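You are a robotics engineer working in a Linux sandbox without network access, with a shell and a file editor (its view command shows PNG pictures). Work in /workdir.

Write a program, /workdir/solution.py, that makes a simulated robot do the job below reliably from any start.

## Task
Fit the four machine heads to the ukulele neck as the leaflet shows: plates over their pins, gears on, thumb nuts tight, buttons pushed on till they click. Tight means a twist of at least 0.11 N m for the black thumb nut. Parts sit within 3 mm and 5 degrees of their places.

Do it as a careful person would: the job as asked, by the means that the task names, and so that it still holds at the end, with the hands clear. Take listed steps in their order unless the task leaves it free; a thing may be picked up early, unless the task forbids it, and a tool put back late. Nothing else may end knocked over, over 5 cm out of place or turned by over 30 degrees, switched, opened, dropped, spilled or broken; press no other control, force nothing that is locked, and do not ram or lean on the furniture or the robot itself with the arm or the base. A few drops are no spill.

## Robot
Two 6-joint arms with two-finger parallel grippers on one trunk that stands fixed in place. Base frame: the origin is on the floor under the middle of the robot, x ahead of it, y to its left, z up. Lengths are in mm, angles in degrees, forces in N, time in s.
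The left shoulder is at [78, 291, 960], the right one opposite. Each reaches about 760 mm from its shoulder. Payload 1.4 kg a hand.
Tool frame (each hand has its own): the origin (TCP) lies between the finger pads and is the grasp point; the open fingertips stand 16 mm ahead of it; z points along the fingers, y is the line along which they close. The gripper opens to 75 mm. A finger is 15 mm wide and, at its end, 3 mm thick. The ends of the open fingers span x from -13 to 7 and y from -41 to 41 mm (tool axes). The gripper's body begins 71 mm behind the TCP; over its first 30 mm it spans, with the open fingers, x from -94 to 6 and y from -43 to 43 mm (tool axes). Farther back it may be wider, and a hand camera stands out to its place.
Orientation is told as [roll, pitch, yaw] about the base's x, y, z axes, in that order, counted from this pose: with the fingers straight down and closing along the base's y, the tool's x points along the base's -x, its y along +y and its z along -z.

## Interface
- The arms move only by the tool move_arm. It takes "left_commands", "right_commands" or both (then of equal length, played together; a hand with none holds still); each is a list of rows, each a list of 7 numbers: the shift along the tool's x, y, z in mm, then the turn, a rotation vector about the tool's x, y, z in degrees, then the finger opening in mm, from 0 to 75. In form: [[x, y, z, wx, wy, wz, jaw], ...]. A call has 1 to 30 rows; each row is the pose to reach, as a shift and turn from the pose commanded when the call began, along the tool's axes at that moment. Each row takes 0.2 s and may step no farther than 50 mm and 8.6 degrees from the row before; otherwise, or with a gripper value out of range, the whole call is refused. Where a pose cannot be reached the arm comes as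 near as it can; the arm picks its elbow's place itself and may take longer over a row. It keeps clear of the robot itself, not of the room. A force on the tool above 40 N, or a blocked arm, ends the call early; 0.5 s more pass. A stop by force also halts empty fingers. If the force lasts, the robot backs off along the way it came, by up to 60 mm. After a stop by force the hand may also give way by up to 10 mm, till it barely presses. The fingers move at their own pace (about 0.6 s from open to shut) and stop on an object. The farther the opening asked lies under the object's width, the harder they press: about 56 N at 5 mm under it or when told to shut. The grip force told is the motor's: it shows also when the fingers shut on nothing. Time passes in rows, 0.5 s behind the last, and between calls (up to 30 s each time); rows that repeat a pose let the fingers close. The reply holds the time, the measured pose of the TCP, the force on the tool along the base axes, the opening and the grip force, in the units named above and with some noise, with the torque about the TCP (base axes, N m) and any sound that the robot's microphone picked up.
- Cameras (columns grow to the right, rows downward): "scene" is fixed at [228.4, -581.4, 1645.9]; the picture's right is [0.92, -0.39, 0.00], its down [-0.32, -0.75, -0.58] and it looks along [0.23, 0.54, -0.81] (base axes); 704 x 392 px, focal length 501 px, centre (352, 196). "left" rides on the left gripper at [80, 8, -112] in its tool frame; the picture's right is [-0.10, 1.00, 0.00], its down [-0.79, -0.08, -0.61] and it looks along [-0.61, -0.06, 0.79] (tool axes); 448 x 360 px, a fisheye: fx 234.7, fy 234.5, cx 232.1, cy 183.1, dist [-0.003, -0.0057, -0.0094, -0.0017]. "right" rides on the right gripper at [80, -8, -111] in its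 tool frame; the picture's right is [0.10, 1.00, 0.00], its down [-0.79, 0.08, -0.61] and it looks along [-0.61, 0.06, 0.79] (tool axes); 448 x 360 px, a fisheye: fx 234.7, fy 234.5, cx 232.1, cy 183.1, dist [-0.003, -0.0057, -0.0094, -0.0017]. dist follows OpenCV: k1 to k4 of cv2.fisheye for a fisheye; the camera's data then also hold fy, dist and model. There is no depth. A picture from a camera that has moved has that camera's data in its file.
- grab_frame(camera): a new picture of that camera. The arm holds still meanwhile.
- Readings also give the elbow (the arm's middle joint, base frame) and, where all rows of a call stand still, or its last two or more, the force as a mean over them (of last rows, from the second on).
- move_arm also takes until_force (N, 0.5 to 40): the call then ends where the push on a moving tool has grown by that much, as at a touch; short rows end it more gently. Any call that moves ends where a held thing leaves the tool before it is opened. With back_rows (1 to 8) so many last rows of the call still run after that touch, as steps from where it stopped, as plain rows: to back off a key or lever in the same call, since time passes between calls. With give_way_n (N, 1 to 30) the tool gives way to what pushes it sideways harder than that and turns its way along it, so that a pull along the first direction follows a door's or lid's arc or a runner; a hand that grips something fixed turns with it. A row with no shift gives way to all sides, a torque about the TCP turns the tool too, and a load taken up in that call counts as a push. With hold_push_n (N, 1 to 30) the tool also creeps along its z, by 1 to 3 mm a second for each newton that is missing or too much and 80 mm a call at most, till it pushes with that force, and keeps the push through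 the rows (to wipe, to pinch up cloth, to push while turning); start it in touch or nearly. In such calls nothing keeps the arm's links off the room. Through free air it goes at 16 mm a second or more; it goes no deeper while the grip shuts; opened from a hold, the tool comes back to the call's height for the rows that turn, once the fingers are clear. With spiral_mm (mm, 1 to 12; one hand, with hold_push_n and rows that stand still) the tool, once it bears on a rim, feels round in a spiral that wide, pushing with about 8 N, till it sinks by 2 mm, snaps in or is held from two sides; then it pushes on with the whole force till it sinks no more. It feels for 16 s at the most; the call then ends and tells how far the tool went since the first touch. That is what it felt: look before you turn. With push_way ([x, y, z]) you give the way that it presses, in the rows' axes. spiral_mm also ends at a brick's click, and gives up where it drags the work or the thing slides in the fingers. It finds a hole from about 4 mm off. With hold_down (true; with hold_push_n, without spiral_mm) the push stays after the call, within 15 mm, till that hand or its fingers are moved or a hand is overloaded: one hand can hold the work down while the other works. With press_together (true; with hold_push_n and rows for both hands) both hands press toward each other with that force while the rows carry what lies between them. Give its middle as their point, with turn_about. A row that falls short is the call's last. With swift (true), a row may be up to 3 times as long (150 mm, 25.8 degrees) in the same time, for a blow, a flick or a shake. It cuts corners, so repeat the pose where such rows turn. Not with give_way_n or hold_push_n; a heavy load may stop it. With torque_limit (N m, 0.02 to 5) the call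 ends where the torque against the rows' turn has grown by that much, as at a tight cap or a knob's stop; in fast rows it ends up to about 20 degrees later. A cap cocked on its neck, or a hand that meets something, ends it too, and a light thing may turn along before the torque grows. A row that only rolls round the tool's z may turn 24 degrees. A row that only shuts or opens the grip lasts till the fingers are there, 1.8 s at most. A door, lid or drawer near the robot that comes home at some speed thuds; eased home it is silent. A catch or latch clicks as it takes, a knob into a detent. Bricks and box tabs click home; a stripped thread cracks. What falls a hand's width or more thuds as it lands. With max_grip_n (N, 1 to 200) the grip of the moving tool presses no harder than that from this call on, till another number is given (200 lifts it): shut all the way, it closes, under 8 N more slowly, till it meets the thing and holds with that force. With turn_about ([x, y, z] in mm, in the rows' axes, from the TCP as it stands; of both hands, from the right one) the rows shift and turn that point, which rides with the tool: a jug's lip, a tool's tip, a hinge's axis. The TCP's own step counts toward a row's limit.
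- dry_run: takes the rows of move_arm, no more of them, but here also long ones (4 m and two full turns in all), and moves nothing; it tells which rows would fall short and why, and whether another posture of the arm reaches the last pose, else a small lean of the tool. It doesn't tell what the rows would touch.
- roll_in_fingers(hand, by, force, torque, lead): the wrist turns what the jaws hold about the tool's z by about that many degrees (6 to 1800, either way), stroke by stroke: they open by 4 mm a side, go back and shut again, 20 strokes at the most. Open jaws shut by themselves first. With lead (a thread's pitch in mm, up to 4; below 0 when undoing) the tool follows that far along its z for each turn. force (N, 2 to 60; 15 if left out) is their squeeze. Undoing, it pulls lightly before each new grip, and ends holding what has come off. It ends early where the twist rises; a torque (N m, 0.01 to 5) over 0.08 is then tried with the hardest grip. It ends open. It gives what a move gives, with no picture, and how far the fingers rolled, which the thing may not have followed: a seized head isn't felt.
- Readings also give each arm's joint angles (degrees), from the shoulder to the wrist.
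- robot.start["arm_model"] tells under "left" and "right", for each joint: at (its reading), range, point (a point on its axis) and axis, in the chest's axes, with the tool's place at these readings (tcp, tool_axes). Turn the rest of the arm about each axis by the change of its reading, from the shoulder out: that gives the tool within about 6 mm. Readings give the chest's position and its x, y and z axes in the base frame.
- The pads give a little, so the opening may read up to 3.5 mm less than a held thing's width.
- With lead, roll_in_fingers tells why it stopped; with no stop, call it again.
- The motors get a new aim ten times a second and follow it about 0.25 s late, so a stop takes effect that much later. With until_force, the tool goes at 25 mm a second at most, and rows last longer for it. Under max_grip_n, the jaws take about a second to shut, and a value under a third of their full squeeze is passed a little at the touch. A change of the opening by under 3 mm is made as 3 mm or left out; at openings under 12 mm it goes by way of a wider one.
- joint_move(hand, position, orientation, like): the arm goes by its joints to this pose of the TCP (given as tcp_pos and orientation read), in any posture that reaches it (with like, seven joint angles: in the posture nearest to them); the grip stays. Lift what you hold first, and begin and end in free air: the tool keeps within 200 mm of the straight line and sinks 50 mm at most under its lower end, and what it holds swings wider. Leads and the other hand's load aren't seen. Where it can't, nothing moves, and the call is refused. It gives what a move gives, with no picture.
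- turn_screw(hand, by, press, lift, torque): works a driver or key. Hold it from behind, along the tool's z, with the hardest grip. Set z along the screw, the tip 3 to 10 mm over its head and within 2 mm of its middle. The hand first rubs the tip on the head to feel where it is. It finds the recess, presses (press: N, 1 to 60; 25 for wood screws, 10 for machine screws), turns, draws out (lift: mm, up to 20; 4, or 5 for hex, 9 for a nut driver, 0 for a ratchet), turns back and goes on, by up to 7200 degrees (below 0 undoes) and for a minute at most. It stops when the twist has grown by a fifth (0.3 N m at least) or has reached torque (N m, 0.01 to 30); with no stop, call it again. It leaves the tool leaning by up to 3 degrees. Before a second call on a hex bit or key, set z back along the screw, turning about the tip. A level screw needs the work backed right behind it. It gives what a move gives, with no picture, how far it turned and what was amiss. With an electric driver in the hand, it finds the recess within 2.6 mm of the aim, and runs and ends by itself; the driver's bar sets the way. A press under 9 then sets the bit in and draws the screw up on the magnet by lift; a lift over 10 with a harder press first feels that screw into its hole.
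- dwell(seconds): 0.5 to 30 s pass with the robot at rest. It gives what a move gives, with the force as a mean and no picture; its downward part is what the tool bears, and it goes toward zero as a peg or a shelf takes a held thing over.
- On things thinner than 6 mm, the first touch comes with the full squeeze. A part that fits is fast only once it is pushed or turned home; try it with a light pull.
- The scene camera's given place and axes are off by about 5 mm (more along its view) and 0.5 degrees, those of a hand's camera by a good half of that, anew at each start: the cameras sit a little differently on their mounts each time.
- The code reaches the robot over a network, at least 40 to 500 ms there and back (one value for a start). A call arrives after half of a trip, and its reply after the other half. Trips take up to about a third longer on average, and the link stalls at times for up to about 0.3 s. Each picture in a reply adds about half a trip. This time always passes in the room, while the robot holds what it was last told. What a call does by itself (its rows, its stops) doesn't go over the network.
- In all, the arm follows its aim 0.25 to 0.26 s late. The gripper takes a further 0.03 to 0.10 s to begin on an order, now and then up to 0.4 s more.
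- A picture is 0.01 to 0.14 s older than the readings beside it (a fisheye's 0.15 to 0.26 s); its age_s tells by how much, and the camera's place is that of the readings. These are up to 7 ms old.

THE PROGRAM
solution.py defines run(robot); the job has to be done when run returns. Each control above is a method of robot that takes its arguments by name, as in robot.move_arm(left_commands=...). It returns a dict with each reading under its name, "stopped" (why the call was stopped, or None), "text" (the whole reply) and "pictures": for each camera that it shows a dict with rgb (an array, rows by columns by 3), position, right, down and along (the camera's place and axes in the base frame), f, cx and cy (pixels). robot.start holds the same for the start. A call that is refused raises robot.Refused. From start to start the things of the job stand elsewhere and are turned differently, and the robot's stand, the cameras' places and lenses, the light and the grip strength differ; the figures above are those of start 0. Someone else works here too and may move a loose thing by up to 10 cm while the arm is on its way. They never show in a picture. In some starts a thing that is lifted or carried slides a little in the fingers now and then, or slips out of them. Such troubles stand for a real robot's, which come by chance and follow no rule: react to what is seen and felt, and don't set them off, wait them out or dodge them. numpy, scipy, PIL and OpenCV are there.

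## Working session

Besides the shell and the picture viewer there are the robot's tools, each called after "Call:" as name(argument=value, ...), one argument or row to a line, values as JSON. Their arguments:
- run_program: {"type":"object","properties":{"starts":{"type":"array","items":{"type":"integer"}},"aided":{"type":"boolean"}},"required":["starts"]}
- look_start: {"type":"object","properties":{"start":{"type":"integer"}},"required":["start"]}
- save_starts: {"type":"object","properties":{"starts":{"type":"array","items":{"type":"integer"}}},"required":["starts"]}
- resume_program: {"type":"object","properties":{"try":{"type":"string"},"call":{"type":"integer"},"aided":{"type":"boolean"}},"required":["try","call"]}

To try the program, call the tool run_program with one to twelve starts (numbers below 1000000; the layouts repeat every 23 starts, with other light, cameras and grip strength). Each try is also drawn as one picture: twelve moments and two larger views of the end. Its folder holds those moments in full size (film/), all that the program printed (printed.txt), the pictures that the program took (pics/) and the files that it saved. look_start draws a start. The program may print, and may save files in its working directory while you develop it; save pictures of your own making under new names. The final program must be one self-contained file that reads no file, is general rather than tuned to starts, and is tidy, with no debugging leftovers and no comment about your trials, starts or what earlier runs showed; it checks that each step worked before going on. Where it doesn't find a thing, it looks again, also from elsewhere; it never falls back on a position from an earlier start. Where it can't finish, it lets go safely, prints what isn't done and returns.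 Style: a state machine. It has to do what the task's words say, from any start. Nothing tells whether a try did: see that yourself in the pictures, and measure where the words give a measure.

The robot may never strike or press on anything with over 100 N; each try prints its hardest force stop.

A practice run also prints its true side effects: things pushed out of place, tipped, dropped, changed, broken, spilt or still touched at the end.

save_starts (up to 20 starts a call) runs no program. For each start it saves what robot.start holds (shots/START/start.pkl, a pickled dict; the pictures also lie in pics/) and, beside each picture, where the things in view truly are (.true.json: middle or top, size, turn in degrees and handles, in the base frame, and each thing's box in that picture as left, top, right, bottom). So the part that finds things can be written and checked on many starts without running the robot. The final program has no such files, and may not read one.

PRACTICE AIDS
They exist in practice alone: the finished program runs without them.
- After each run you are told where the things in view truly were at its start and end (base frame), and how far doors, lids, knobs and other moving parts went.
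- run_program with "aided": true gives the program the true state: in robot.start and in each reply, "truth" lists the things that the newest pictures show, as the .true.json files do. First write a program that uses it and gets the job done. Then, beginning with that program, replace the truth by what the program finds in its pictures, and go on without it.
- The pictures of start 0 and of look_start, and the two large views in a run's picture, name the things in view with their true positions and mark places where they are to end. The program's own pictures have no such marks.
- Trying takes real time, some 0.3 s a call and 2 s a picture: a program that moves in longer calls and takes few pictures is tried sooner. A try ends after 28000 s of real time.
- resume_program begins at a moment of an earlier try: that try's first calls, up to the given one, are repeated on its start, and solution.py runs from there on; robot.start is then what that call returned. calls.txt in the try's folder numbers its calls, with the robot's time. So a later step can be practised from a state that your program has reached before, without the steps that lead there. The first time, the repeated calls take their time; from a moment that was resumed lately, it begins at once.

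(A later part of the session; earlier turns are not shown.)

```bash
cd /workdir; cat dev/src/70_shop.py dev/src/73_parts.py
```

```text
class Shop:
    """What is known about the bench and both arms, with the means to look and to move safely."""

    def __init__(self, robot):
        self.robot, self.belief = robot, Filter()
        self.arms = [Arm(robot, self.belief, side) for side in SIDES]
        self.bench_colours = {side: [np.array([0.2, 0.44, 4.8])] for side in SIDES}
        self.bench = self.neck = self.leaflet = self.heights = None
        self.parts, self.landmarks, self.survey, self.fitted = [], [], [], set()
        self.random = np.random.default_rng(0)

    def other(self, arm):
        return self.arms[1 - self.arms.index(arm)]

    def nearest_first(self, place):
        return sorted(self.arms, key=lambda arm: np.linalg.norm(arm.linkage.foot - place))

    def loose(self, kinds, trust=0.4):
        return [part for part in self.parts if part.kind in kinds and part.parent is self.bench and part.trust > trust]

    def part_at(self, place, kind):
        near = [part for part in self.parts if np.linalg.norm(part.middle - place) < 20]
        return next((part for part in near if part.parent is self.bench or part.kind == kind), None)

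    def on_headstock(self, points):
        local = carry(inverse(self.neck.pose), points)
        return (self.beside_neck(points) < 0) & (local[..., 1] > -100) & (local[..., 2] > -15)

    def on_bench(self, part):
        return part.parent is self.bench and not self.on_headstock(part.middle)

    # ---- looking

    def look(self, arm):
        """Take a picture and set the hand's pose right by the neck and the gears on it, if they show."""
        data = self.robot.grab_frame(camera=arm.side)["pictures"][arm.side]
        colours = self.bench_colours[arm.side]
        leeway = np.array([0.025, 0.045, 0.35]) if len(colours) > 6 else np.inf
        picture = Picture(data, np.median(colours[-1:] if len(colours) < 3 else colours[1:16], axis=0), leeway)
        colours.append(picture.bench_colour)
        view = View(picture, arm)
        view.anchored = self.neck is not None and self.measure(view, self.neck, 0.45, 40)
        near = [part for part in self.landmarks if np.linalg.norm(part.middle - view.camera[:3, 3]) < 220]
        view.anchored |= sum(self.measure(view, part, 0.65, 25) for part in near) > 1
        return view

    def tracker(self, view, shape, thing=None):
        into = inverse(view.camera)
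        screens = [(view.fingers, into @ view.model.pose_at(view.q)), (PLATFORM, into)]
        screens += [(other.shape, into @ other.pose) for other in [self.neck, self.leaflet] + self.parts
                    if other is not None and other is not thing]
        return Tracker(view.picture, shape, screens)

    def measure(self, view, thing, support=0.5, count=12, slack=None):
        """Correct the estimates by a thing's outline. False if the picture doesn't bear it out.

        The slack tells how far the thing may have shifted since it was last seen."""
        shapes = {self.bench: LYING_SHAPES, self.neck: SEATED_SHAPES}.get(thing.parent, LIFTED_SHAPES)
        shape = thing.shape if thing.is_tipped else shapes.get(thing.kind, thing.shape)
        return self.take_in(self.tracker(view, shape, thing), thing, support, count, slack,
                            lambda x: inverse(view.cameras(x)) @ thing.poses(x))

    def shows(self, view, thing):
        """Whether enough of a thing's outline should be in a view."""
        return len(self.tracker(view, thing.shape, thing).outline(inverse(view.camera) @ thing.pose)[0]) >= 25

    def measure_fingers(self, view):
        return self.take_in(Tracker(view.picture, view.fingers, []), None, 0.6, 40, None,
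                            lambda x: inverse(view.cameras(x)) @ view.model.true_poses(x, view.q))

    def take_in(self, tracker, thing, support, count, slack, function):
        expected, slope = self.belief.linearise(function)
        cov = slope @ self.belief.cov @ slope.T
        sighting, shifted = tracker.find(expected, cov), False
        if slack is not None:
            wide = cov + np.diag(np.square(slack))
            other = tracker.find(expected, wide)
            shifted = (other.support > sighting.support + np.interp(other.support, (0.5, 0.7), (0.4, 0.15))
                       or other.support > 0.8 and other.snugness > sighting.snugness + 0.12)
            if shifted:
                sighting, cov = other, wide
        off = twist_of(inverse(expected) @ sighting.pose)
        surprise = np.sqrt(off @ np.linalg.solve(cov + 1e-3 * np.eye(6), off))
        good = sighting.support >= support and sighting.count >= count and surprise < 7
        trace("sight", (thing.kind if thing else "fingers") + "*" * bool(shifted), tracker, sighting, off, cov, surprise, good)  # dev
        if good:
            if shifted:
                self.belief.loosen(thing, slack)
            self.belief.update(function, sighting.pose, sighting.information, sighting.pull)
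        return good

    def note_touch(self, thing, point, base, level):
        """A point of a hand or of what it holds rests at a level of the bench's or the neck's frame."""
        def place(x):
            return frame(carry(inverse(base.poses(x)) @ thing.poses(x), point))

        seen = place(self.belief.mean)
        trace("touch", seen[2, 3] - level)  # dev
        seen[2, 3] = level
        self.belief.update(place, seen, np.diag([0, 0, 1 / 0.4 ** 2, 0, 0, 0]), np.zeros(6))

    # ---- keeping clear

    def distances(self, points):
        """From points to the nearest obstacle but the arms, the bench's top, the neck and the loose parts."""
        found = [box_distance(points, PLATFORM.corners.min(0), PLATFORM.corners.max(0)) - 8]
        if self.leaflet is not None:
            local = carry(inverse(self.leaflet.pose @ spin(1, 30)), points)
            found.append(box_distance(local, (0, -210, -100), (150, 210, 297)))
        if self.heights is not None:
            found.append(self.heights.distance(points))
        return np.min(found, axis=0)

    def beside_neck(self, points):
        """How far points lie beside the neck and its cradle, seen from above."""
        local = carry(inverse(self.neck.pose), points)[..., :2]
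        head = (local @ HEADSTOCK_SIDES[:, :2].T + HEADSTOCK_SIDES[:, 2]).max(-1)
        return np.minimum(head, box_distance(local, (-30, -400), (30, 90)))

    def from_neck(self, points, coming=()):
        """From points to the bench, the neck and its posts, and to the shafts and buttons that it has or that are coming."""
        local, beside = carry(inverse(self.neck.pose), points), self.beside_neck(points)
        over = local[..., 2] - 4 * (local[..., 1] < -100)
        found = [np.hypot(np.maximum(beside, 0), np.maximum(over, 0)) + np.minimum(np.maximum(beside, over), 0),
                 box_distance(local, (-36, -45, 0), (36, 45, 21)), local[..., 2] + NECK_HEIGHT]
        for seat in range(len(SEATS)):
            on_shaft = carry(inverse(SEATS[seat]), local) - (0, SHAFT_Y, SHAFT_Z)
            for kind, corners in (("plate", [(SHAFT_END, -6, -6), (0, 6, 6)]), ("button", [(-57, -14, -5), (-30, 14, 5)])):
                if kind in coming or (kind, seat) in self.fitted:
                    found.append(box_distance(on_shaft, *corners))
        return np.min(found, axis=0)

    def is_roofed(self, part, poses, coming):
        """For each pose of a part on the bench, whether the headstock, a shaft or a button is over it."""
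        points = carry(poses, part.shape.dots)
        points[..., 2] = self.neck.pose[2, 3] + SHAFT_Z
        return (self.beside_neck(points).min(-1) < -4) | (self.from_neck(points, coming).min(-1) < 2)

    def overlap(self, shape, pose):
        """How deep a shape at a pose would reach into the headstock or into what is fitted to it."""
        points = carry(pose, shape.dots)
        depths = [NECK.solids[0].depth(carry(inverse(raised(self.neck.pose, 1)), points))]
        for part in self.parts:
            if part.parent is self.neck:
                depths += [solid.depth(carry(inverse(part.pose), points)) for solid in part.shape.body]
                depths += [solid.depth(carry(inverse(pose) @ part.pose, part.shape.dots)) for solid in shape.body]
        return np.concatenate(depths).max()

    def crowding(self, hands, gap, skip):
        """For each pose of a hand, whether the ends of its fingers meet something that stands on the headstock."""
        ends, met = carry(hands, grid((6.7, 1, -4), (-gap / 2 - 2, gap / 2 + 2), [15])), False
        for thing in [self.neck] + [part for part in self.parts if part.parent is self.neck and part is not skip]:
            local = carry(inverse(thing.pose), ends)
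            for solid in thing.shape.solids:
                if solid.corners[:, 2].max() > 5:
                    met = met | (solid.depth(local) > -0.5).any(-1)
        return met

    def clearance(self, arm, q, gap, skip=None, working=False, coming=()):
        """The least room round the hand in each posture. At work, the fingers' ends may touch down."""
        balls = hand_balls(gap)
        if arm.held is not None and not working:
            load = carry(arm.held.seen_from(arm.model), arm.held.shape.dots)
            balls = np.vstack([balls, np.pad(load, ((0, 0), (0, 1)))])
        points = carry(arm.model.pose_at(q), balls[:, :3])
        room = self.distances(points)
        if not working:
            other = self.other(arm)
            elbow, wrist, tool = other.linkage.links(other.model.q)
            for ball in (*np.linspace(elbow[:3, 3], wrist[:3, 3], 4), *carry(tool, [(-44, 0, -150), (-44, 0, -50), (60, 0, -115)])):
                room = np.minimum(room, np.linalg.norm(points - ball, axis=-1) - 85)
        shoulder = carry(frame(arm.linkage.foot) @ spin(2, q[..., 0]), (arm.linkage.offset, 0, 0))
        elbow, wrist = (link[..., :3, 3] for link in arm.linkage.links(q)[:2])
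        for share, radius in ((-0.1, 75), (0.25, 55), (0.5, 50)):
            room = np.minimum(room, np.linalg.norm(points - (shoulder + share * (elbow - shoulder))[..., None, :], axis=-1) - radius)
        if self.neck is not None:
            below = self.from_neck(points, coming)
            if working:
                ends = points[..., :8, :]
                below[..., :8] = np.where(ends[..., 2] > self.neck.pose[2, 3] - 5, 99, self.beside_neck(ends))
            room = np.minimum(room, below)
        for part in self.parts:
            if part is not skip and part is not arm.held and part.parent is self.bench:
                local = carry(inverse(part.pose), points)
                room = np.minimum(room, box_distance(local, part.shape.corners.min(0), part.shape.corners.max(0)))
        forearm = self.distances(np.stack([wrist, (3 * wrist + elbow) / 4], -2)) - 42
        return np.minimum((room - balls[:, 3]).min(-1), forearm.min(-1))

    def travel(self, arm, goal, jaw=None, settle=True):
        """Go to a true pose of the hand, rising and drawing in as far as the way needs."""
        if self.clearance(arm, arm.model.q, arm.gap) < 2:
            arm.lift(25)
        start, end = arm.aimed_joints, arm.model.joints_for(arm.within_reach(goal))
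        gap = max(arm.gap, jaw or 0)
        need = min(22.0, self.clearance(arm, np.array([start, end]), gap).min() - 1.5)
        routes = []
        for rise, draw in itertools.product((0, 30, 60, 100, 150, 220), (0, 40, 100)):
            top = min(arm.pose[2, 3], goal[2, 3]) + rise
            vias = [self.drawn_in(arm, q, top, draw) for q in (start, end)]
            stops = [start, *vias, end]
            route = np.concatenate([np.linspace(a, b, count) for a, b, count in zip(stops, stops[1:], (9, 24, 9))])
            if arm.linkage.spare(route).min() > min(3, arm.linkage.spare(np.array([start, end])).min() - 0.1):
                room = self.clearance(arm, route, gap)
                short = max(need - room.min(), 0) + max(22 - room[13:-13].min(), 0) * ramp(np.abs(end - start).max(), 5, 12)
                routes.append((30 * short + rise + draw, stops[1:]))
                if short == 0 and draw == 0:
                    break
        if not routes:
            raise Trouble("no way leads there")
        arm.move(min(routes, key=lambda route: route[0])[1], jaw, settle)

    @staticmethod
    def drawn_in(arm, q, top, draw):
        pose = arm.linkage.pose(q)
        pose[:2, 3] -= draw * unit(pose[:2, 3] - arm.linkage.foot[:2])
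        pose[2, 3] += max(top - arm.model.pose_at(q)[2, 3], 0)
        return arm.linkage.joints(pose)

    def park(self, arm):
        swing = 12 * np.sign(arm.linkage.foot[1])
        goal = lookout(arm, swing, 240, 50, 0)
        if np.linalg.norm(arm.pose[:3, 3] - goal[:3, 3]) > 30:
            self.travel(arm, goal, settle=False)


def hand_pose(place, heading, tilt, point=TIP):
    """The hand with a point of it at a place, the fingers leaning toward a heading and closing level."""
    return frame(place) @ spin(2, heading) @ spin(1, 180 - np.asarray(tilt, float)) @ frame(-np.asarray(point))


def lookout(arm, swing, out, up, tilt, turn=0):
    """A pose told from the arm's own shoulder."""
    place = carry(frame(arm.linkage.foot) @ spin(2, swing) @ frame(np.stack(np.broadcast_arrays(out, 0, up), -1)), (0, 0, 0))
    return hand_pose(place, np.add(swing, turn), tilt, (0, 0, 0))


# ------------------------------------------------------------------------------- finding parts

@dataclass
class Find:
    """A loose part that the pictures show."""
    kind: str
    shape: Shape
    pose: np.ndarray
    support: float = 0.0
    snugness: float = 0.0

    @property
    def middle(self):
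        return carry(self.pose, self.shape.middle)


# For each kind: the radius that it fills on the bench and the ring round it that it leaves free.
BLOBS = {"plate": (14, 30, 36), "gear": (9, 16, 21), "nut": (7, 14, 19), "button": (10, 18, 23)}


def blobs(shop, views, kind, centre, reach, level):
    """Places at a level where the views have a patch of this kind's colour and size, best first."""
    steps = span(reach + 40, 2.0)
    cells = grid(centre[0] + steps, centre[1] + steps, [level + (2 if kind == "plate" else 5)])
    total, count = np.zeros((2, len(cells)), np.float32)
    for view in views:
        near = np.flatnonzero(np.linalg.norm(cells - view.camera[:3, 3], axis=1) < 600)
        colour, shown = view.colours(cells[near])
        weight = shown * unscreened(shop, view.camera[:3, 3], cells[near]) * (300 / np.linalg.norm(cells[near] - view.camera[:3, 3], axis=1)) ** 4
        if kind == "plate":
            total[near] += weight * (1 - likeness("bench", colour)) * (1 - likeness("wood", colour)) * ramp(colour[:, 1], 0.08, -0.02)
        else:
            total[near] += weight * likeness(SHAPES[kind].solids[0].material, colour)
        count[near] += weight
    share, seen = ((value / (count + 0.01)).reshape(len(steps), -1) for value in (total, count))
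    inner, low, high = BLOBS[kind]
    radii = np.linalg.norm(grid(span(high, 2.0), span(high, 2.0)), axis=1).reshape(len(span(high, 2.0)), -1)
    disc, ring = ((mask / mask.sum()).astype(np.float32) for mask in (radii <= inner, (radii >= low) & (radii <= high)))
    merit = cv2.filter2D(share, -1, disc) / np.maximum(cv2.filter2D(seen, -1, disc), 0.8) - cv2.filter2D(share, -1, ring)
    peaks = np.flatnonzero((merit > 0.3) & (merit == cv2.dilate(merit, np.ones((inner + 1, inner + 1), np.uint8))))
    peaks = peaks[np.abs(cells[peaks, :2] - centre[:2]).max(1) <= reach]
    return cells[peaks[np.argsort(-merit.ravel()[peaks])]]


def likely_places(shop, views, kind, centre, reach):
    """Where a part of a kind may lie: on the bench round a place, or fallen on the headstock."""
    low = blobs(shop, views, kind, centre, reach, shop.bench.pose[2, 3])
    behind_leaflet = box_distance(carry(inverse(shop.leaflet.pose), low)[:, :2], (0, -210), (999, 210)) < 0
    over_top = shop.heights.at(shop.heights.spread(~shop.heights.top), low) < 25
    taken, high = [part.middle for part in shop.parts if part.kind == kind and part.parent is shop.neck], []
    for level in (2, 12):
        for place in blobs(shop, views, kind, shop.neck.pose[:3, 3], 100, shop.neck.pose[2, 3] + level):
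            if shop.on_headstock(place) and all(np.linalg.norm((place - other)[:2]) > 11 for other in taken + high):
                high.append(place)
    return [*low[(shop.beside_neck(low) > -4) & over_top & ~behind_leaflet][:14], *high[:5]]


def fit_lying(trackers, poses, turns):
    """The pose on the bench, near one of those given, that suits the pictures best, and its sightings."""
    shifts = np.pad(grid(span(5, 1.7), span(5, 1.7)), ((0, 0), (0, 4)))
    cov, fits = np.diag(np.square([2.5, 2.5, 0.5, 0.1, 0.1, 8 * turns])), []
    for pose in best_trials(trackers[:2], poses, shifts)[:5]:
        sightings = [(tracker.fit(into @ pose, into @ pose, cov, (3, 2, 1.5)), into) for tracker, into in trackers]
        sightings = [(sighting, twist_of(inverse(into @ pose) @ sighting.pose)) for sighting, into in sightings if sighting.count >= 12]
        if sightings:
            twist = np.average([twist for _, twist in sightings], axis=0, weights=[sighting.count ** 2 for sighting, _ in sightings])
            fits.append((pose @ twisted(twist * (1, 1, 0, 0, 0, 1)), [sighting for sighting, _ in sightings]))
    return fits


def fit_perched(trackers, poses, turns):
    """Like fit_lying on the headstock, where a part may lean and lie high. Only all pictures together tell its depth."""
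    shifts = np.pad(grid(span(9, 3), span(9, 3), (0, 4, 8, 12, 16)), ((0, 0), (0, 3)))
    random, fits = np.random.default_rng(0), []
    for pose in best_trials(trackers, poses, shifts)[:2]:
        spread = np.diag(np.square([2.5, 2.5, 3, 12, 12, 10 * turns]))
        for _ in range(4):
            twists = random.multivariate_normal(np.zeros(6), spread, 300, check_valid="ignore")
            best = twists[np.argsort(-sum(tracker.scores(into @ pose, twists) for tracker, into in trackers))[:20]]
            pose, spread = pose @ twisted(best.mean(0)), np.cov(best.T) + 0.1 * spread
        cov = np.diag(np.square([0.8, 0.8, 0.8, 3, 3, 3 * turns]))
        for _ in range(2):
            sightings = [tracker.fit(into @ pose, into @ pose, cov, (3, 2, 1.5)) for tracker, into in trackers]
            pull = sum(sighting.information @ twist_of(inverse(into @ pose) @ sighting.pose) - sighting.pull
                       for sighting, (_, into) in zip(sightings, trackers))
            pose = pose @ twisted(np.linalg.solve(np.eye(6) + cov @ sum(sighting.information for sighting in sightings), cov @ pull))
        fits.append((pose, sightings))
    return fits


def best_trials(trackers, poses, shifts):
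    """Each pose moved by the shift that suits the pictures best, the best pose first."""
    merits = np.array([sum(tracker.scores(into @ pose, shifts, 2.0) for tracker, into in trackers) for pose in poses])
    return (poses @ twisted(shifts[merits.argmax(1)]))[np.argsort(-merits.max(1))]


def identify(shop, views, kind, place, shape):
    """Fit a shape with its origin near a place, in the nearest views that show it."""
    known, perched = shop.part_at(place, kind), shop.on_headstock(place)
    views = sorted((view for view in views if view.colours(place[None])[1][0] and (view.anchored or not perched)), key=lambda view: (
        not unscreened(shop, view.camera[:3, 3], place[None] + (0, 0, 2))[0], np.linalg.norm(view.camera[:3, 3] - place)))
    trackers = [(shop.tracker(view, shape, known), inverse(view.camera)) for view in views[:4]]
    yaws = np.arange(0, 180, 15) if shape is TIPPED_SHAPES.get(kind) else np.arange(0, 360, 360 if KINDS[kind].is_round else 10)
    poses = flat(*place[:2], (shop.neck if perched else shop.bench).pose[2, 3]) @ spin(2, yaws)
    finds = [Find(kind, shape, flat(*place))]
    for pose, sightings in (fit_perched if perched else fit_lying)(trackers, poses, len(yaws) > 1) if trackers else []:
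        if perched and shop.overlap(shape, pose) > 3:
            continue
        marks = [(sighting.support, sighting.snugness) for sighting in sightings]
        finds.append(Find(kind, shape, pose, *np.average(marks, axis=0, weights=[sighting.count ** 2 + 1 for sighting in sightings])))
    return max(finds, key=lambda find: find.snugness)


def appraise(shop, views, kind, place):
    """Like identify. What has newly come to a place may lie on its side; what a taller cap fits better is no nut."""
    find = identify(shop, views, kind, place, SHAPES[kind])
    if kind in TIPPED_SHAPES and find.support < 0.9 and (shop.on_headstock(place) or shop.heights.at(shop.heights.bare, place)):
        tipped = identify(shop, views, kind, place, TIPPED_SHAPES[kind])
        if tipped.snugness > find.snugness + 0.08 and tipped.support > 0.6:
            find = tipped
    if kind == "nut" and not shop.on_headstock(place) and identify(shop, views, kind, place, TALL_CAP).snugness > find.snugness:
        find.support *= 0.33
    return find


def detect(shop, views, kinds, centre, reach):
    """The parts that the views show round a place, the surest first, no two in one spot."""
    finds = [appraise(shop, views, kind, place) for kind in kinds for place in likely_places(shop, views, kind, centre, reach)]
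    kept = []
    for find in sorted(finds, key=lambda find: -find.support):
        if find.support > (0.6 if shop.on_headstock(find.middle) else 0.3) and all(np.linalg.norm(find.middle - other.middle) > 22 for other in kept):
            kept.append(find)
    return kept
```

```bash
cd /workdir; cat dev/src/80_grasp.py dev/src/86_stock.py
```

```text
# ------------------------------------------------------------------------------------- grasps

@dataclass(frozen=True)
class Kind:
    """How a kind of part is held, and where it ends in the frame of its seat."""
    name: str
    pinch: tuple  # where the pads take it, and the height of their lowest corner
    top: tuple  # where a fingertip can slide it
    width: float
    opening: float
    is_round: bool
    home: tuple
    entry: tuple  # from its home to where the fitting begins
    leeway: tuple = ()  # how far aside, high and turned it may seem when it sits well
    threaded: float = 0  # a height over its home at which its hole is surely round the post
    rest: float = 0  # how high over its home it comes to rest

    @property
    def turns(self):
        """The headings, told from its x axis, from which the fingers can take it."""
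        return np.arange(0, 360, 15.0 if self.is_round else 180.0)


KINDS = {
    "plate": Kind("machine head plate", (0, SHAFT_Y, PLATE_THICKNESS), (0, 5, PLATE_THICKNESS), 8, 18, False,
                  (0, 0, 0), (0, 0, 22), (2.5, 2, 4.5), 13),
    "gear": Kind("brass gear", (0, 0, 2), (0, 0, 8), 24, 38, True,
                 (0, 0, PLATE_THICKNESS), (0, 0, 20), (2.5, 4.5, 6), 11),
    "nut": Kind("thumb nut", (0, 0, 2), (0, 0, 10), 18, 32, True,
                (0, 0, PLATE_THICKNESS + 8), (0, 0, 11), (2.5, 2, 6), 6, 6.2),
    "button": Kind("tuning button", (-1, 0, 0), (0, 0, 9), 27.5, 41, False,
                   (-43.5, SHAFT_Y, SHAFT_Z - 4.5), (-15, 0, 0)),
}
TIPPED_KINDS = {"gear": replace(KINDS["gear"], pinch=(0, 0, 9), top=(0, 0, 24.4), is_round=False),
                "nut": replace(KINDS["nut"], pinch=(0, 0, 6), top=(0, 0, 18.2), is_round=False)}
TILTS = np.arange(-30, 46, 5.0)
HEADINGS = np.arange(0, 360, 15.0)
HOVER = 35


def traits(part):
    return (TIPPED_KINDS if part.is_tipped else KINDS)[part.kind]


def grip_pose(place, heading, tilt):
    """The hand with its pads over a place and their lowest corner at its height."""
    pinch = np.stack(np.broadcast_arrays(np.interp(tilt, (0, 45), (-0.8, 2)), 0, 12), -1)
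    pose = hand_pose(place, heading, tilt, pinch)
    pose[..., 2, 3] += np.asarray(place)[..., 2] - carry(pose, TOES)[..., 2].min(-1)
    return pose


@dataclass
class Grasp:
    """An arm, with the hand's heading told from the part's x axis, and its tilt."""
    arm: Arm
    turn: float
    tilt: float

    def pose(self, part):
        return grip_pose(carry(part.pose, traits(part).pinch), yaw_of(part.pose) + self.turn, self.tilt)


def awkwardness(shop, arm, ways, opening, skip=None, coming=()):
    """What speaks against each way, a list of the hand's poses; infinite where it can't be taken."""
    q = arm.model.joints_for(np.array(ways))
    spare = arm.linkage.spare(q).min(0)
    cost = np.full(spare.shape, np.inf)
    fit = spare > 4.5
    if fit.any():
        room = shop.clearance(arm, q[:, fit], opening, skip, True, coming).min(0)
        cost[fit] = np.where(room > 1, 20 / np.clip(room, 1, 15) + 20 / np.minimum(spare[fit] - 3, 25), np.inf)
    return cost


def grasp_costs(shop, part, poses, entry=(0, 0, 0), finished=False):
    """The costs of holding a part at these poses, over arm, pose, turn and tilt.

    They can be told for the neck as it is, or as finished as it may be when the part's turn comes."""
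    kind, coming = traits(part), ("plate", part.kind) * finished
    hands = grip_pose(carry(poses, kind.pinch)[:, None, None], (yaw_of(poses)[:, None] + kind.turns)[..., None], TILTS)
    taste = np.abs(TILTS - 8) / 12
    if poses[:, 2, 3].min(initial=np.inf) < shop.neck.pose[2, 3] - 20:
        ways = [hands, raised(hands, HOVER), raised(hands, NECK_HEIGHT + SHAFT_Z)]
        taste = taste + np.where(shop.is_roofed(part, poses, coming), np.inf, 0)[:, None, None]
    else:
        before = frame(poses[:, :3, :3] @ np.array(entry, float))[:, None, None] @ hands
        ways = [hands, raised(before, HOVER if entry[2] == 0 else 10)] + [before] * bool(entry[0])
        taste = taste + 2.5 * sum(shop.crowding(hands, gap, part) for gap in (kind.width, kind.opening - 3))
    return np.array([awkwardness(shop, arm, ways, kind.opening, part, coming) + taste for arm in shop.arms])


def taking_costs(shop, part, finished=False):
    """Like grasp_costs where the part lies, and dearer where something would hide it from the camera."""
    kind, costs = traits(part), grasp_costs(shop, part, part.pose[None], finished=finished)
    hands = grip_pose(carry(part.pose, kind.pinch), (yaw_of(part.pose) + kind.turns)[:, None], TILTS)
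    eyes, top = (raised(hands, 25) @ shop.arms[0].model.mount)[..., None, :3, 3], carry(part.pose, kind.top)
    rays = top + (eyes - top) * np.linspace(0.15, 0.7, 8)[:, None]
    return costs + 10 * (np.minimum(shop.distances(rays), shop.from_neck(rays)).min(-1) < 3)


def free_spots(shop, part):
    """Bare places on the bench, well apart, where a part can be set down."""
    heights = shop.heights
    room = heights.spread(heights.bare).ravel()
    for other in shop.parts:
        if other is not part and other.parent is shop.bench:
            room = np.minimum(room, np.linalg.norm(heights.cells - other.middle[:2], axis=1) - other.shape.radius)
    room = np.minimum(room, shop.beside_neck(np.c_[heights.cells, np.zeros(len(room))]) - 15)
    reach = np.array([np.linalg.norm(heights.cells - arm.linkage.foot[:2], axis=1) for arm in shop.arms])
    merit = np.minimum(room, part.shape.radius + 25) - 0.08 * np.abs(reach - 390).min(0) - 0.03 * reach.max(0)
    merit[room < part.shape.radius + 6] = -np.inf
    spots = []
    while len(spots) < 10 and np.isfinite(merit.max()):
        spots.append(heights.cells[merit.argmax()])
        merit[np.linalg.norm(heights.cells - spots[-1], axis=1) < 55] = -np.inf
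    return np.array(spots).reshape(-1, 2)


def spot_poses(shop, part, spots, options):
    """The part's poses for options of (the spot's number, yaw)."""
    centres = np.c_[spots[options[:, 0].astype(int)], np.full(len(options), shop.bench.pose[2, 3])]
    return frame(centres) @ spin(2, options[:, 1]) @ flat(*-part.shape.middle[:2])


@dataclass
class Plan:
    """How to take a part, and the level pose to bring it to: its home, or a stop on the bench."""
    grasp: Grasp
    goal: np.ndarray
    direct: bool
    cost: float
    taking: float


def plan_move(shop, part, home, whim=0, stops=True, aside=False):
    """The cheapest grasp that gets a part home, if need be by setting it down and taking it anew.

    A whim varies the choice, so that what has failed isn't tried in just the same way. A part that
    is moved aside goes only as far as a stop that the finished neck will leave free."""
    kind = traits(part)

    def by_hold(costs):
        """A round part is held alike from every heading."""
        return costs.min(2, keepdims=True) if kind.is_round else costs

    taking = taking_costs(shop, part)
    taking += whim * shop.random.uniform(0, 1, taking.shape)
    fitting = grasp_costs(shop, part, home[None], kind.entry)
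    goals, ending, onward = home[None], fitting, np.array([np.inf if aside else 0])
    if stops and np.isfinite(taking.min()) and (taking + by_hold(fitting) + onward).min() > 16:
        spots = free_spots(shop, part)
        poses = spot_poses(shop, part, spots, grid(np.arange(len(spots)), [0] if kind.is_round else HEADINGS))
        resting = grasp_costs(shop, part, poses, finished=aside)
        holds, rest = by_hold(resting), np.minimum(by_hold(fitting), 50 if aside else np.inf)
        for _ in range(2):
            after = (holds + rest).min((0, 2, 3)) + 4
            rest = np.minimum(rest, (holds + after[:, None, None]).min(1, keepdims=True, initial=np.inf))
        goals, ending, onward = np.concatenate([goals, poses]), np.concatenate([fitting, resting], 1), np.append(onward, after)
    total = taking + by_hold(ending) + onward[:, None, None]
    side, goal, turn, tilt = np.unravel_index(total.argmin(), total.shape)
    swivel = kind.turns[ending[side, goal, :, tilt].argmin()] - kind.turns[turn] if kind.is_round else 0
    grasp = Grasp(shop.arms[side], kind.turns[turn], TILTS[tilt])
    return Plan(grasp, goals[goal] @ spin(2, swivel), goal == 0, total.min(), taking[side, 0, turn, tilt])


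# ------------------------------------------------------------------------------- keeping stock

LIKELY = 0.55  # the trust above which a find is taken for a part


def adopt(shop, part, find, doubt):
    part.kind, part.shape = find.kind, find.shape
    lay(shop, part, find.pose, doubt)


def take_stock(shop, views, kinds, centre, reach):
    """Note the parts that the views show round a place. Returns the likely ones among them."""
    found = []
    for find in detect(shop, views, kinds, centre, reach):
        part = shop.part_at(find.middle, find.kind)
        if part is None:
            part = Thing(shop.belief, find.kind, find.shape, shop.bench, np.eye(4), np.zeros(6))
            shop.parts.append(part)
        elif part.parent is not shop.bench or (part.kind != find.kind and part.trust > find.support):
            continue
        part.trust = find.support
        adopt(shop, part, find, 1)
        found.append(part)
    shop.heights.leave_out(shop.loose(KINDS, 0.6))
    return [part for part in found if part.trust > LIKELY]


def look_round(shop, kinds, centre, reach, enough):
    """Take new views round a place, with one arm and then the other, until they show enough."""
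    cells = bench_cells(shop)
    cells = cells[np.linalg.norm(cells[:, :2] - centre[:2], axis=1) < reach]
    wanted, views, found = np.full(len(cells), 3.0), [], []
    for arm in shop.nearest_first(centre):
        shop.park(shop.other(arm))
        if shop.beside_neck(centre) < 40:
            views += orbit(shop, arm, (150, 190), 95, 3)
        views += cover(shop, arm, cells, wanted, 2 + reach // 150, shop.random.uniform(110, 190))
        found = take_stock(shop, views, kinds, centre, reach)
        note("FOUND", *[(part.kind, round(float(part.trust), 2), *part.middle[:2].round().tolist()) for part in found])  # dev
        if enough(found):
            break
    return found


def look_all_over(shop, kinds, enough):
    """Look first where the headstock hides the bench, then over all of it. Returns whether that has shown enough."""
    return any(enough(look_round(shop, kinds, shop.neck.pose[:3, 3], reach, enough)) for reach in (150, 480))


def newly_found(shop, kind, place):
    """Look round a place for parts of a kind that were not known."""
    known = shop.loose([kind])

    def new(found):
        return [part for part in found if part not in known]

    return new(look_round(shop, [kind], place, 150, new))


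def confirm(shop, view, part, doubt=1):
    """Make sure from close by that a part lies where it is thought to, which way up, and how it is turned."""
    if not shop.shows(view, part):
        return part.is_shy
    if not shop.on_bench(part):
        return shop.measure(view, part, 0.4) or part.is_shy
    seen = shop.measure(view, part, slack=doubt * lying_doubt(shop, part))
    find = appraise(shop, [view], part.kind, part.pose[:3, 3])
    note("confirm", part.kind, find.support, find.snugness, twist_of(inverse(part.pose) @ find.pose), find.shape is part.shape)  # dev
    turned = not traits(part).is_round and abs(wrap(yaw_of(find.pose) - yaw_of(part.pose))) > 15
    if (turned or find.shape is not part.shape) and find.support > 0.7:
        adopt(shop, part, find, 0.5)
    return find.support > (0.35 * (part.kind != "gear") if seen else 0.6) or part.is_shy


def resting_place(shop, arm):
    """A pose on a bare spot of the bench to which the hand can bring what it holds.

    A part that was taken on its side is leaned so far that it falls flat."""
    part = arm.held
    spots = free_spots(shop, part)
    options = grid(np.arange(len(spots)), HEADINGS, (-55, -42, 42, 55) if part.is_tipped else [0])
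    middle = frame(part.shape.middle)
    poses = spot_poses(shop, part, spots, options) @ middle @ spin(1, options[:, 2]) @ inverse(middle)
    poses[:, 2, 3] += shop.bench.pose[2, 3] - carry(poses, part.shape.corners)[..., 2].min(-1)
    hands = hand_for(arm, poses)
    cost = awkwardness(shop, arm, [hands, raised(hands, HOVER)], traits(part).opening, part)
    if not np.isfinite(cost.min(initial=np.inf)):
        raise Trouble("there is no place to lay the part down")
    return poses[(cost + np.linalg.norm(twist_of(inverse(arm.pose) @ hands), axis=1) / 100 - np.abs(options[:, 2]) / 5).argmin()]
```

```bash
cd /workdir; cat dev/src/85_skills.py
```

```text
# ------------------------------------------------------------------------------------- skills

DOWN = np.array([0.0, 0.0, -1.0])
ON_BENCH = np.array([3, 3, 0, 0, 0, 8.0])
ON_HEADSTOCK = np.array([1.2, 1.2, 0.8, 3, 3, 5])
AS_TAKEN = np.array([0.8, 0.4, 0.4, 0.8, 0.8, 1.5])
IN_HAND = {"plate": np.array([2.5, 1, 2.5, 5, 8, 5]), "gear": np.array([2.5, 1, 2.5, 3, 8, 0]),
           "nut": np.array([2.5, 1, 2.5, 1, 2.5, 0]), "button": np.array([2.5, 1, 2.5, 3, 8, 5])}
ON_SEAT = np.array([0.4, 0.4, 0.3, 0.5, 0.5, 1.5])
ON_PIN = np.array([0.5, 0.5, 0.2, 0.2, 0.2, 2.5])
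OFF_SEAT = np.array([2, 2, 5, 5, 5, 5.0])


class Missing(Trouble):
    """A part is not where it was last seen."""


def slack_of(part, slack):
    """An upright round part's turn about its own axis doesn't show."""
    return slack * (1, 1, 1, 1, 1, not traits(part).is_round)


def lying_doubt(shop, part):
    return slack_of(part, ON_BENCH if shop.on_bench(part) else ON_HEADSTOCK)


def lay(shop, part, pose, doubt):
    """From now on the part lies near this pose: flat on the bench, or as it has fallen on the headstock."""
    part.parent, part.local = shop.bench, inverse(shop.bench.pose) @ pose
    if not shop.on_headstock(carry(pose, part.shape.middle)):
        part.local = flat(*part.local[:2, 3], 0, yaw_of(part.local))
    shop.belief.reset(part, np.zeros(6))
    shop.belief.loosen(part, doubt * lying_doubt(shop, part))


def hand_for(arm, pose):
    """The hand's pose that gives its part this pose."""
    return pose @ inverse(arm.held.seen_from(arm.model))


def touch_down(shop, arm, pose, level):
    """Lower the fingers' ends on to something at a level over the bench, and learn the hand's height."""
    toe = TOES[carry(pose, TOES)[:, 2].argmin()]
    for _ in range(3):
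        arm.glide(pose, toe, 2.5 * DOWN)
        if arm.model.pose_at(arm.aimed_joints)[2, 3] < arm.pose[2, 3] - 1.5 or arm.force[2] > 1.5:
            break
        pose = raised(pose, -3)
    above = carry(arm.pose, toe)[2] - shop.bench.pose[2, 3] - level
    if above > 4.5:
        raise Trouble("the fingers came down on top of something")
    shop.note_touch(arm.model, toe, shop.bench, level)


def pick(shop, part, grasp):
    arm, kind, lies_low = grasp.arm, traits(part), shop.on_bench(part)
    height = max(part.shape.corners[:, 2].max() + 3, 15)
    arm.move([arm.model.joints_for(raised(grasp.pose(part), height - kind.pinch[2]))], kind.opening, settle=True)
    view = shop.look(arm)
    seen = lies_low and shop.measure(view, part, slack=lying_doubt(shop, part)) or shop.measure(view, part, 0.25)
    if not seen and shop.shows(view, part) and not part.is_shy:
        raise Missing(f"the {kind.name} has gone")
    if lies_low:
        level = PLATE_THICKNESS * (part.kind == "plate")
        touch_down(shop, arm, raised(grasp.pose(part), level - kind.pinch[2]), level)
    arm.glide(grasp.pose(part))
    note("pick off", twist_of(inverse(grasp.pose(part)) @ arm.pose))  # dev
    arm.set_jaw(kind.width + 4, kind.width - 1, 0, 0, 0)
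    note("gap", arm.gap, arm.reply[arm.side + "_finger_force"])  # dev
    if not -4 < arm.gap - kind.width < 2.5:
        raise Trouble(f"the fingers did not close on the {kind.name}")
    take_over(arm, part, grasp.turn)


def take_over(arm, part, turn):
    """The part is in the fingers: they have centred it and turned it square."""
    kind, hand = traits(part), arm.pose
    pinch = carry(part.pose, kind.pinch)
    pinch -= hand[:3, 1] * ((pinch - hand[:3, 3]) @ hand[:3, 1])
    heading = np.degrees(np.arctan2(-hand[0, 1], hand[1, 1]))
    pose = flat(*pinch, heading - (0 if kind.is_round else turn)) @ frame(-np.array(kind.pinch))
    arm.held, arm.hold = part, inverse(hand) @ pose
    part.put(arm.model, arm.hold, slack_of(part, AS_TAKEN))


def lift_off(shop, arm):
    """Lift the held part, slanting away from the neck if it lies close beside it."""
    shifts, part = np.pad(circle(10), ((0, 0), (0, 1))), arm.held
    room = shop.beside_neck(carry(part.pose, part.shape.dots) + shifts[:, None]).min(1)
    away = shifts[room.argmax()] * (room.max() < 16 and not shop.on_headstock(part.middle))
    arm.move([arm.model.joints_for(arm.within_reach(frame(away - rise * DOWN) @ arm.pose)) for rise in (15, HOVER)], step=12)


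def check_hold(shop, arm):
    """Look at the held part, and at the neck if it shows. Returns the view."""
    part = arm.held
    if not holds(arm):
        raise Missing(f"the {KINDS[part.kind].name} has slipped out")
    view = shop.look(arm)
    if part.kind == "plate":
        shop.measure(view, part, 0.4, 10, IN_HAND[part.kind])
    else:
        # Gloss and round flanks mislead every picture alike, so these must not add up against how the part was taken.
        part.put(arm.model, arm.hold, slack_of(part, AS_TAKEN))
        if not shop.measure(view, part, 0.55 if part.kind == "button" else 0.4, 10) and shop.measure(view, part, 0.78, 10, IN_HAND[part.kind]):
            arm.hold = part.seen_from(arm.model)
    return view


def holds(arm):
    return arm.held is not None and arm.gap > KINDS[arm.held.kind].width - 5


def let_go(shop, arm, parent, opening):
    part, arm.held = arm.held, None
    if part is not None:
        part.hand_over(parent)
    q = arm.model.q
    arm.play([q] * 5, [arm.jaw, arm.jaw, opening, opening, opening], max_grip_n=200)
    arm.lift(18)


def set_down(shop, arm, goal):
    """Lay the held part on the bench."""
    part = arm.held
    shop.travel(arm, hand_for(arm, raised(goal, 25)))
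    check_hold(shop, arm)
    arm.glide(hand_for(arm, goal), carry(part.seen_from(arm.model), traits(part).pinch), 3 * DOWN, step=4)
    note("set down at", part.seen_from(shop.bench)[2, 3], arm.force)  # dev
    let_go(shop, arm, shop.bench, traits(part).opening)
    doubt, part.shape = 2 if part.is_tipped else 0.5, SHAPES[part.kind]
    lay(shop, part, part.pose, doubt)


def offset(shop, part, home):
    """The part's twist from its home, which is told in the neck's frame."""
    return twist_of(inverse(home) @ part.seen_from(shop.neck))


def line_up(shop, arm, goal):
    """Bring the held part to a pose in the neck's frame, looking and correcting."""
    for attempt in range(4):
        view = check_hold(shop, arm)
        off = offset(shop, arm.held, goal)
        note("line up", off)  # dev
        if view.anchored and attempt and np.linalg.norm(off[:3]) < 1.8:
            return
        hand = hand_for(arm, shop.neck.pose @ goal)
        if np.linalg.norm(off[3:]) > 15 or arm.linkage.spare(arm.model.joints_for(hand)) < 1:
            raise Trouble("the part has shifted too far in the fingers")
        arm.glide(hand)


def lower(shop, arm, home, height, force=0, aside=(0, 0)):
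    """Bring the held part to a height over its home and press. Returns the height that it gets to."""
    point = arm.held.seen_from(arm.model)[:3, 3]
    arm.glide(hand_for(arm, shop.neck.pose @ flat(*aside, height) @ home), point, force * DOWN)
    note("lower", height, force, offset(shop, arm.held, home), arm.force)  # dev
    return offset(shop, arm.held, home)[2]


def ring(count, radius):
    """Places to try, the first in the middle, then ever farther out."""
    turns = np.arange(count)
    return radius * np.sqrt(turns / (count - 1))[:, None] * np.c_[np.cos(2.4 * turns), np.sin(2.4 * turns)]


def thread(shop, arm, home):
    """Get the held part's hole over the tip of its post, lifting off and looking again where it misses."""
    kind = KINDS[arm.held.kind]
    for attempt, aside in enumerate(ring(7, 2.5)):
        if kind.rest:
            caught = feel_post(shop, arm, home, aside, (-1) ** attempt)
        else:
            caught = lower(shop, arm, home, kind.threaded, 0, aside) < kind.threaded + 2.5
        if caught:
            return
        lower(shop, arm, home, kind.entry[2] - 1)
        check_hold(shop, arm)
    raise Trouble(f"the {kind.name} misses its post")


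def feel_post(shop, arm, home, aside, way):
    """A nut takes in no more than the post's point. Whether it rests lower at a place than with its face on the post."""
    kind, beside = KINDS["nut"], 5.5 * way * unit((inverse(shop.neck.pose) @ arm.pose)[:2, 1])
    lower(shop, arm, home, kind.entry[2], 0, beside)
    top = lower(shop, arm, home, kind.threaded + 1, 3, beside)
    lower(shop, arm, home, max(top + 2.5, kind.entry[2] - 2), 0, aside)
    return 0.8 < top - lower(shop, arm, home, top - 1.8, 3, aside) < 4.5


def work_down(shop, arm, home, height, attempt, lean=6, press=2.0, drag=2.5):
    """Coax the held part past what it has caught on at a height."""
    angle = 2.4 * attempt
    way = arm.pose[:3, 1] * np.cos(angle) + np.cross(arm.pose[:3, 1], DOWN) * np.sin(angle)
    goal = hand_for(arm, shop.neck.pose @ raised(home, height))
    arm.coax(goal, arm.held.seen_from(arm.model)[:3, 3], press * DOWN, drag * way, lean, True)
    note("coax", attempt, offset(shop, arm.held, home), arm.force)  # dev
    return offset(shop, arm.held, home)[2]


def sink(shop, arm, home):
    """Get the held part past the shoulder of its post and down to its home."""
    kind = KINDS[arm.held.kind]
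    shoulder = SHOULDER - kind.home[2]
    height = lower(shop, arm, home, shoulder - 3.5)
    for attempt in range(6):
        if height < shoulder - 2:
            return lower(shop, arm, home, 0, 3)
        height = work_down(shop, arm, home, shoulder - 1, attempt)
    raise Trouble(f"the {kind.name} does not go down its post")


def draw_off(shop, arm, home):
    """Draw the held part back the way it went on. False if it is fast."""
    entry = np.array(KINDS[arm.held.kind].entry)
    way = (shop.neck.pose @ home)[:3, :3] @ unit(entry)
    for _ in range(2):
        left = np.linalg.norm(entry) + 4 - offset(shop, arm.held, home)[:3] @ unit(entry)
        if left < 4:
            return True
        arm.glide(arm.within_reach(frame(left * way) @ arm.pose), arm.held.seen_from(arm.model)[:3, 3])
    return offset(shop, arm.held, home)[:3] @ unit(entry) > np.linalg.norm(entry) - 4


def sits_well(shop, part, home):
    off = offset(shop, part, home)
    note("AFTER", part.kind, off)  # dev
    errors = np.linalg.norm(off[:2]), off[2] - KINDS[part.kind].rest, np.linalg.norm(slack_of(part, off)[3:])
    return np.less(errors, KINDS[part.kind].leeway).all()


def inspect(shop, arm, part, home):
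    """Whether a part that was let go at its home sits there, as seen from here or else from elsewhere."""
    for attempt in range(3):
        if attempt:
            poses, _ = viewpoints(shop, arm, carry(shop.neck.pose @ home, (0, 0, 0)), (150, 180), 95)
            if len(poses):
                shop.travel(arm, poses[shop.random.integers(len(poses))], 50)
        part.put(shop.neck, raised(home, KINDS[part.kind].rest), slack_of(part, ON_SEAT))
        view, support = shop.look(arm), 0.65 if part.kind == "nut" else 0.55
        if view.anchored and shop.measure(view, part, support, slack=slack_of(part, OFF_SEAT)) and sits_well(shop, part, home):
            return True
    return False
```

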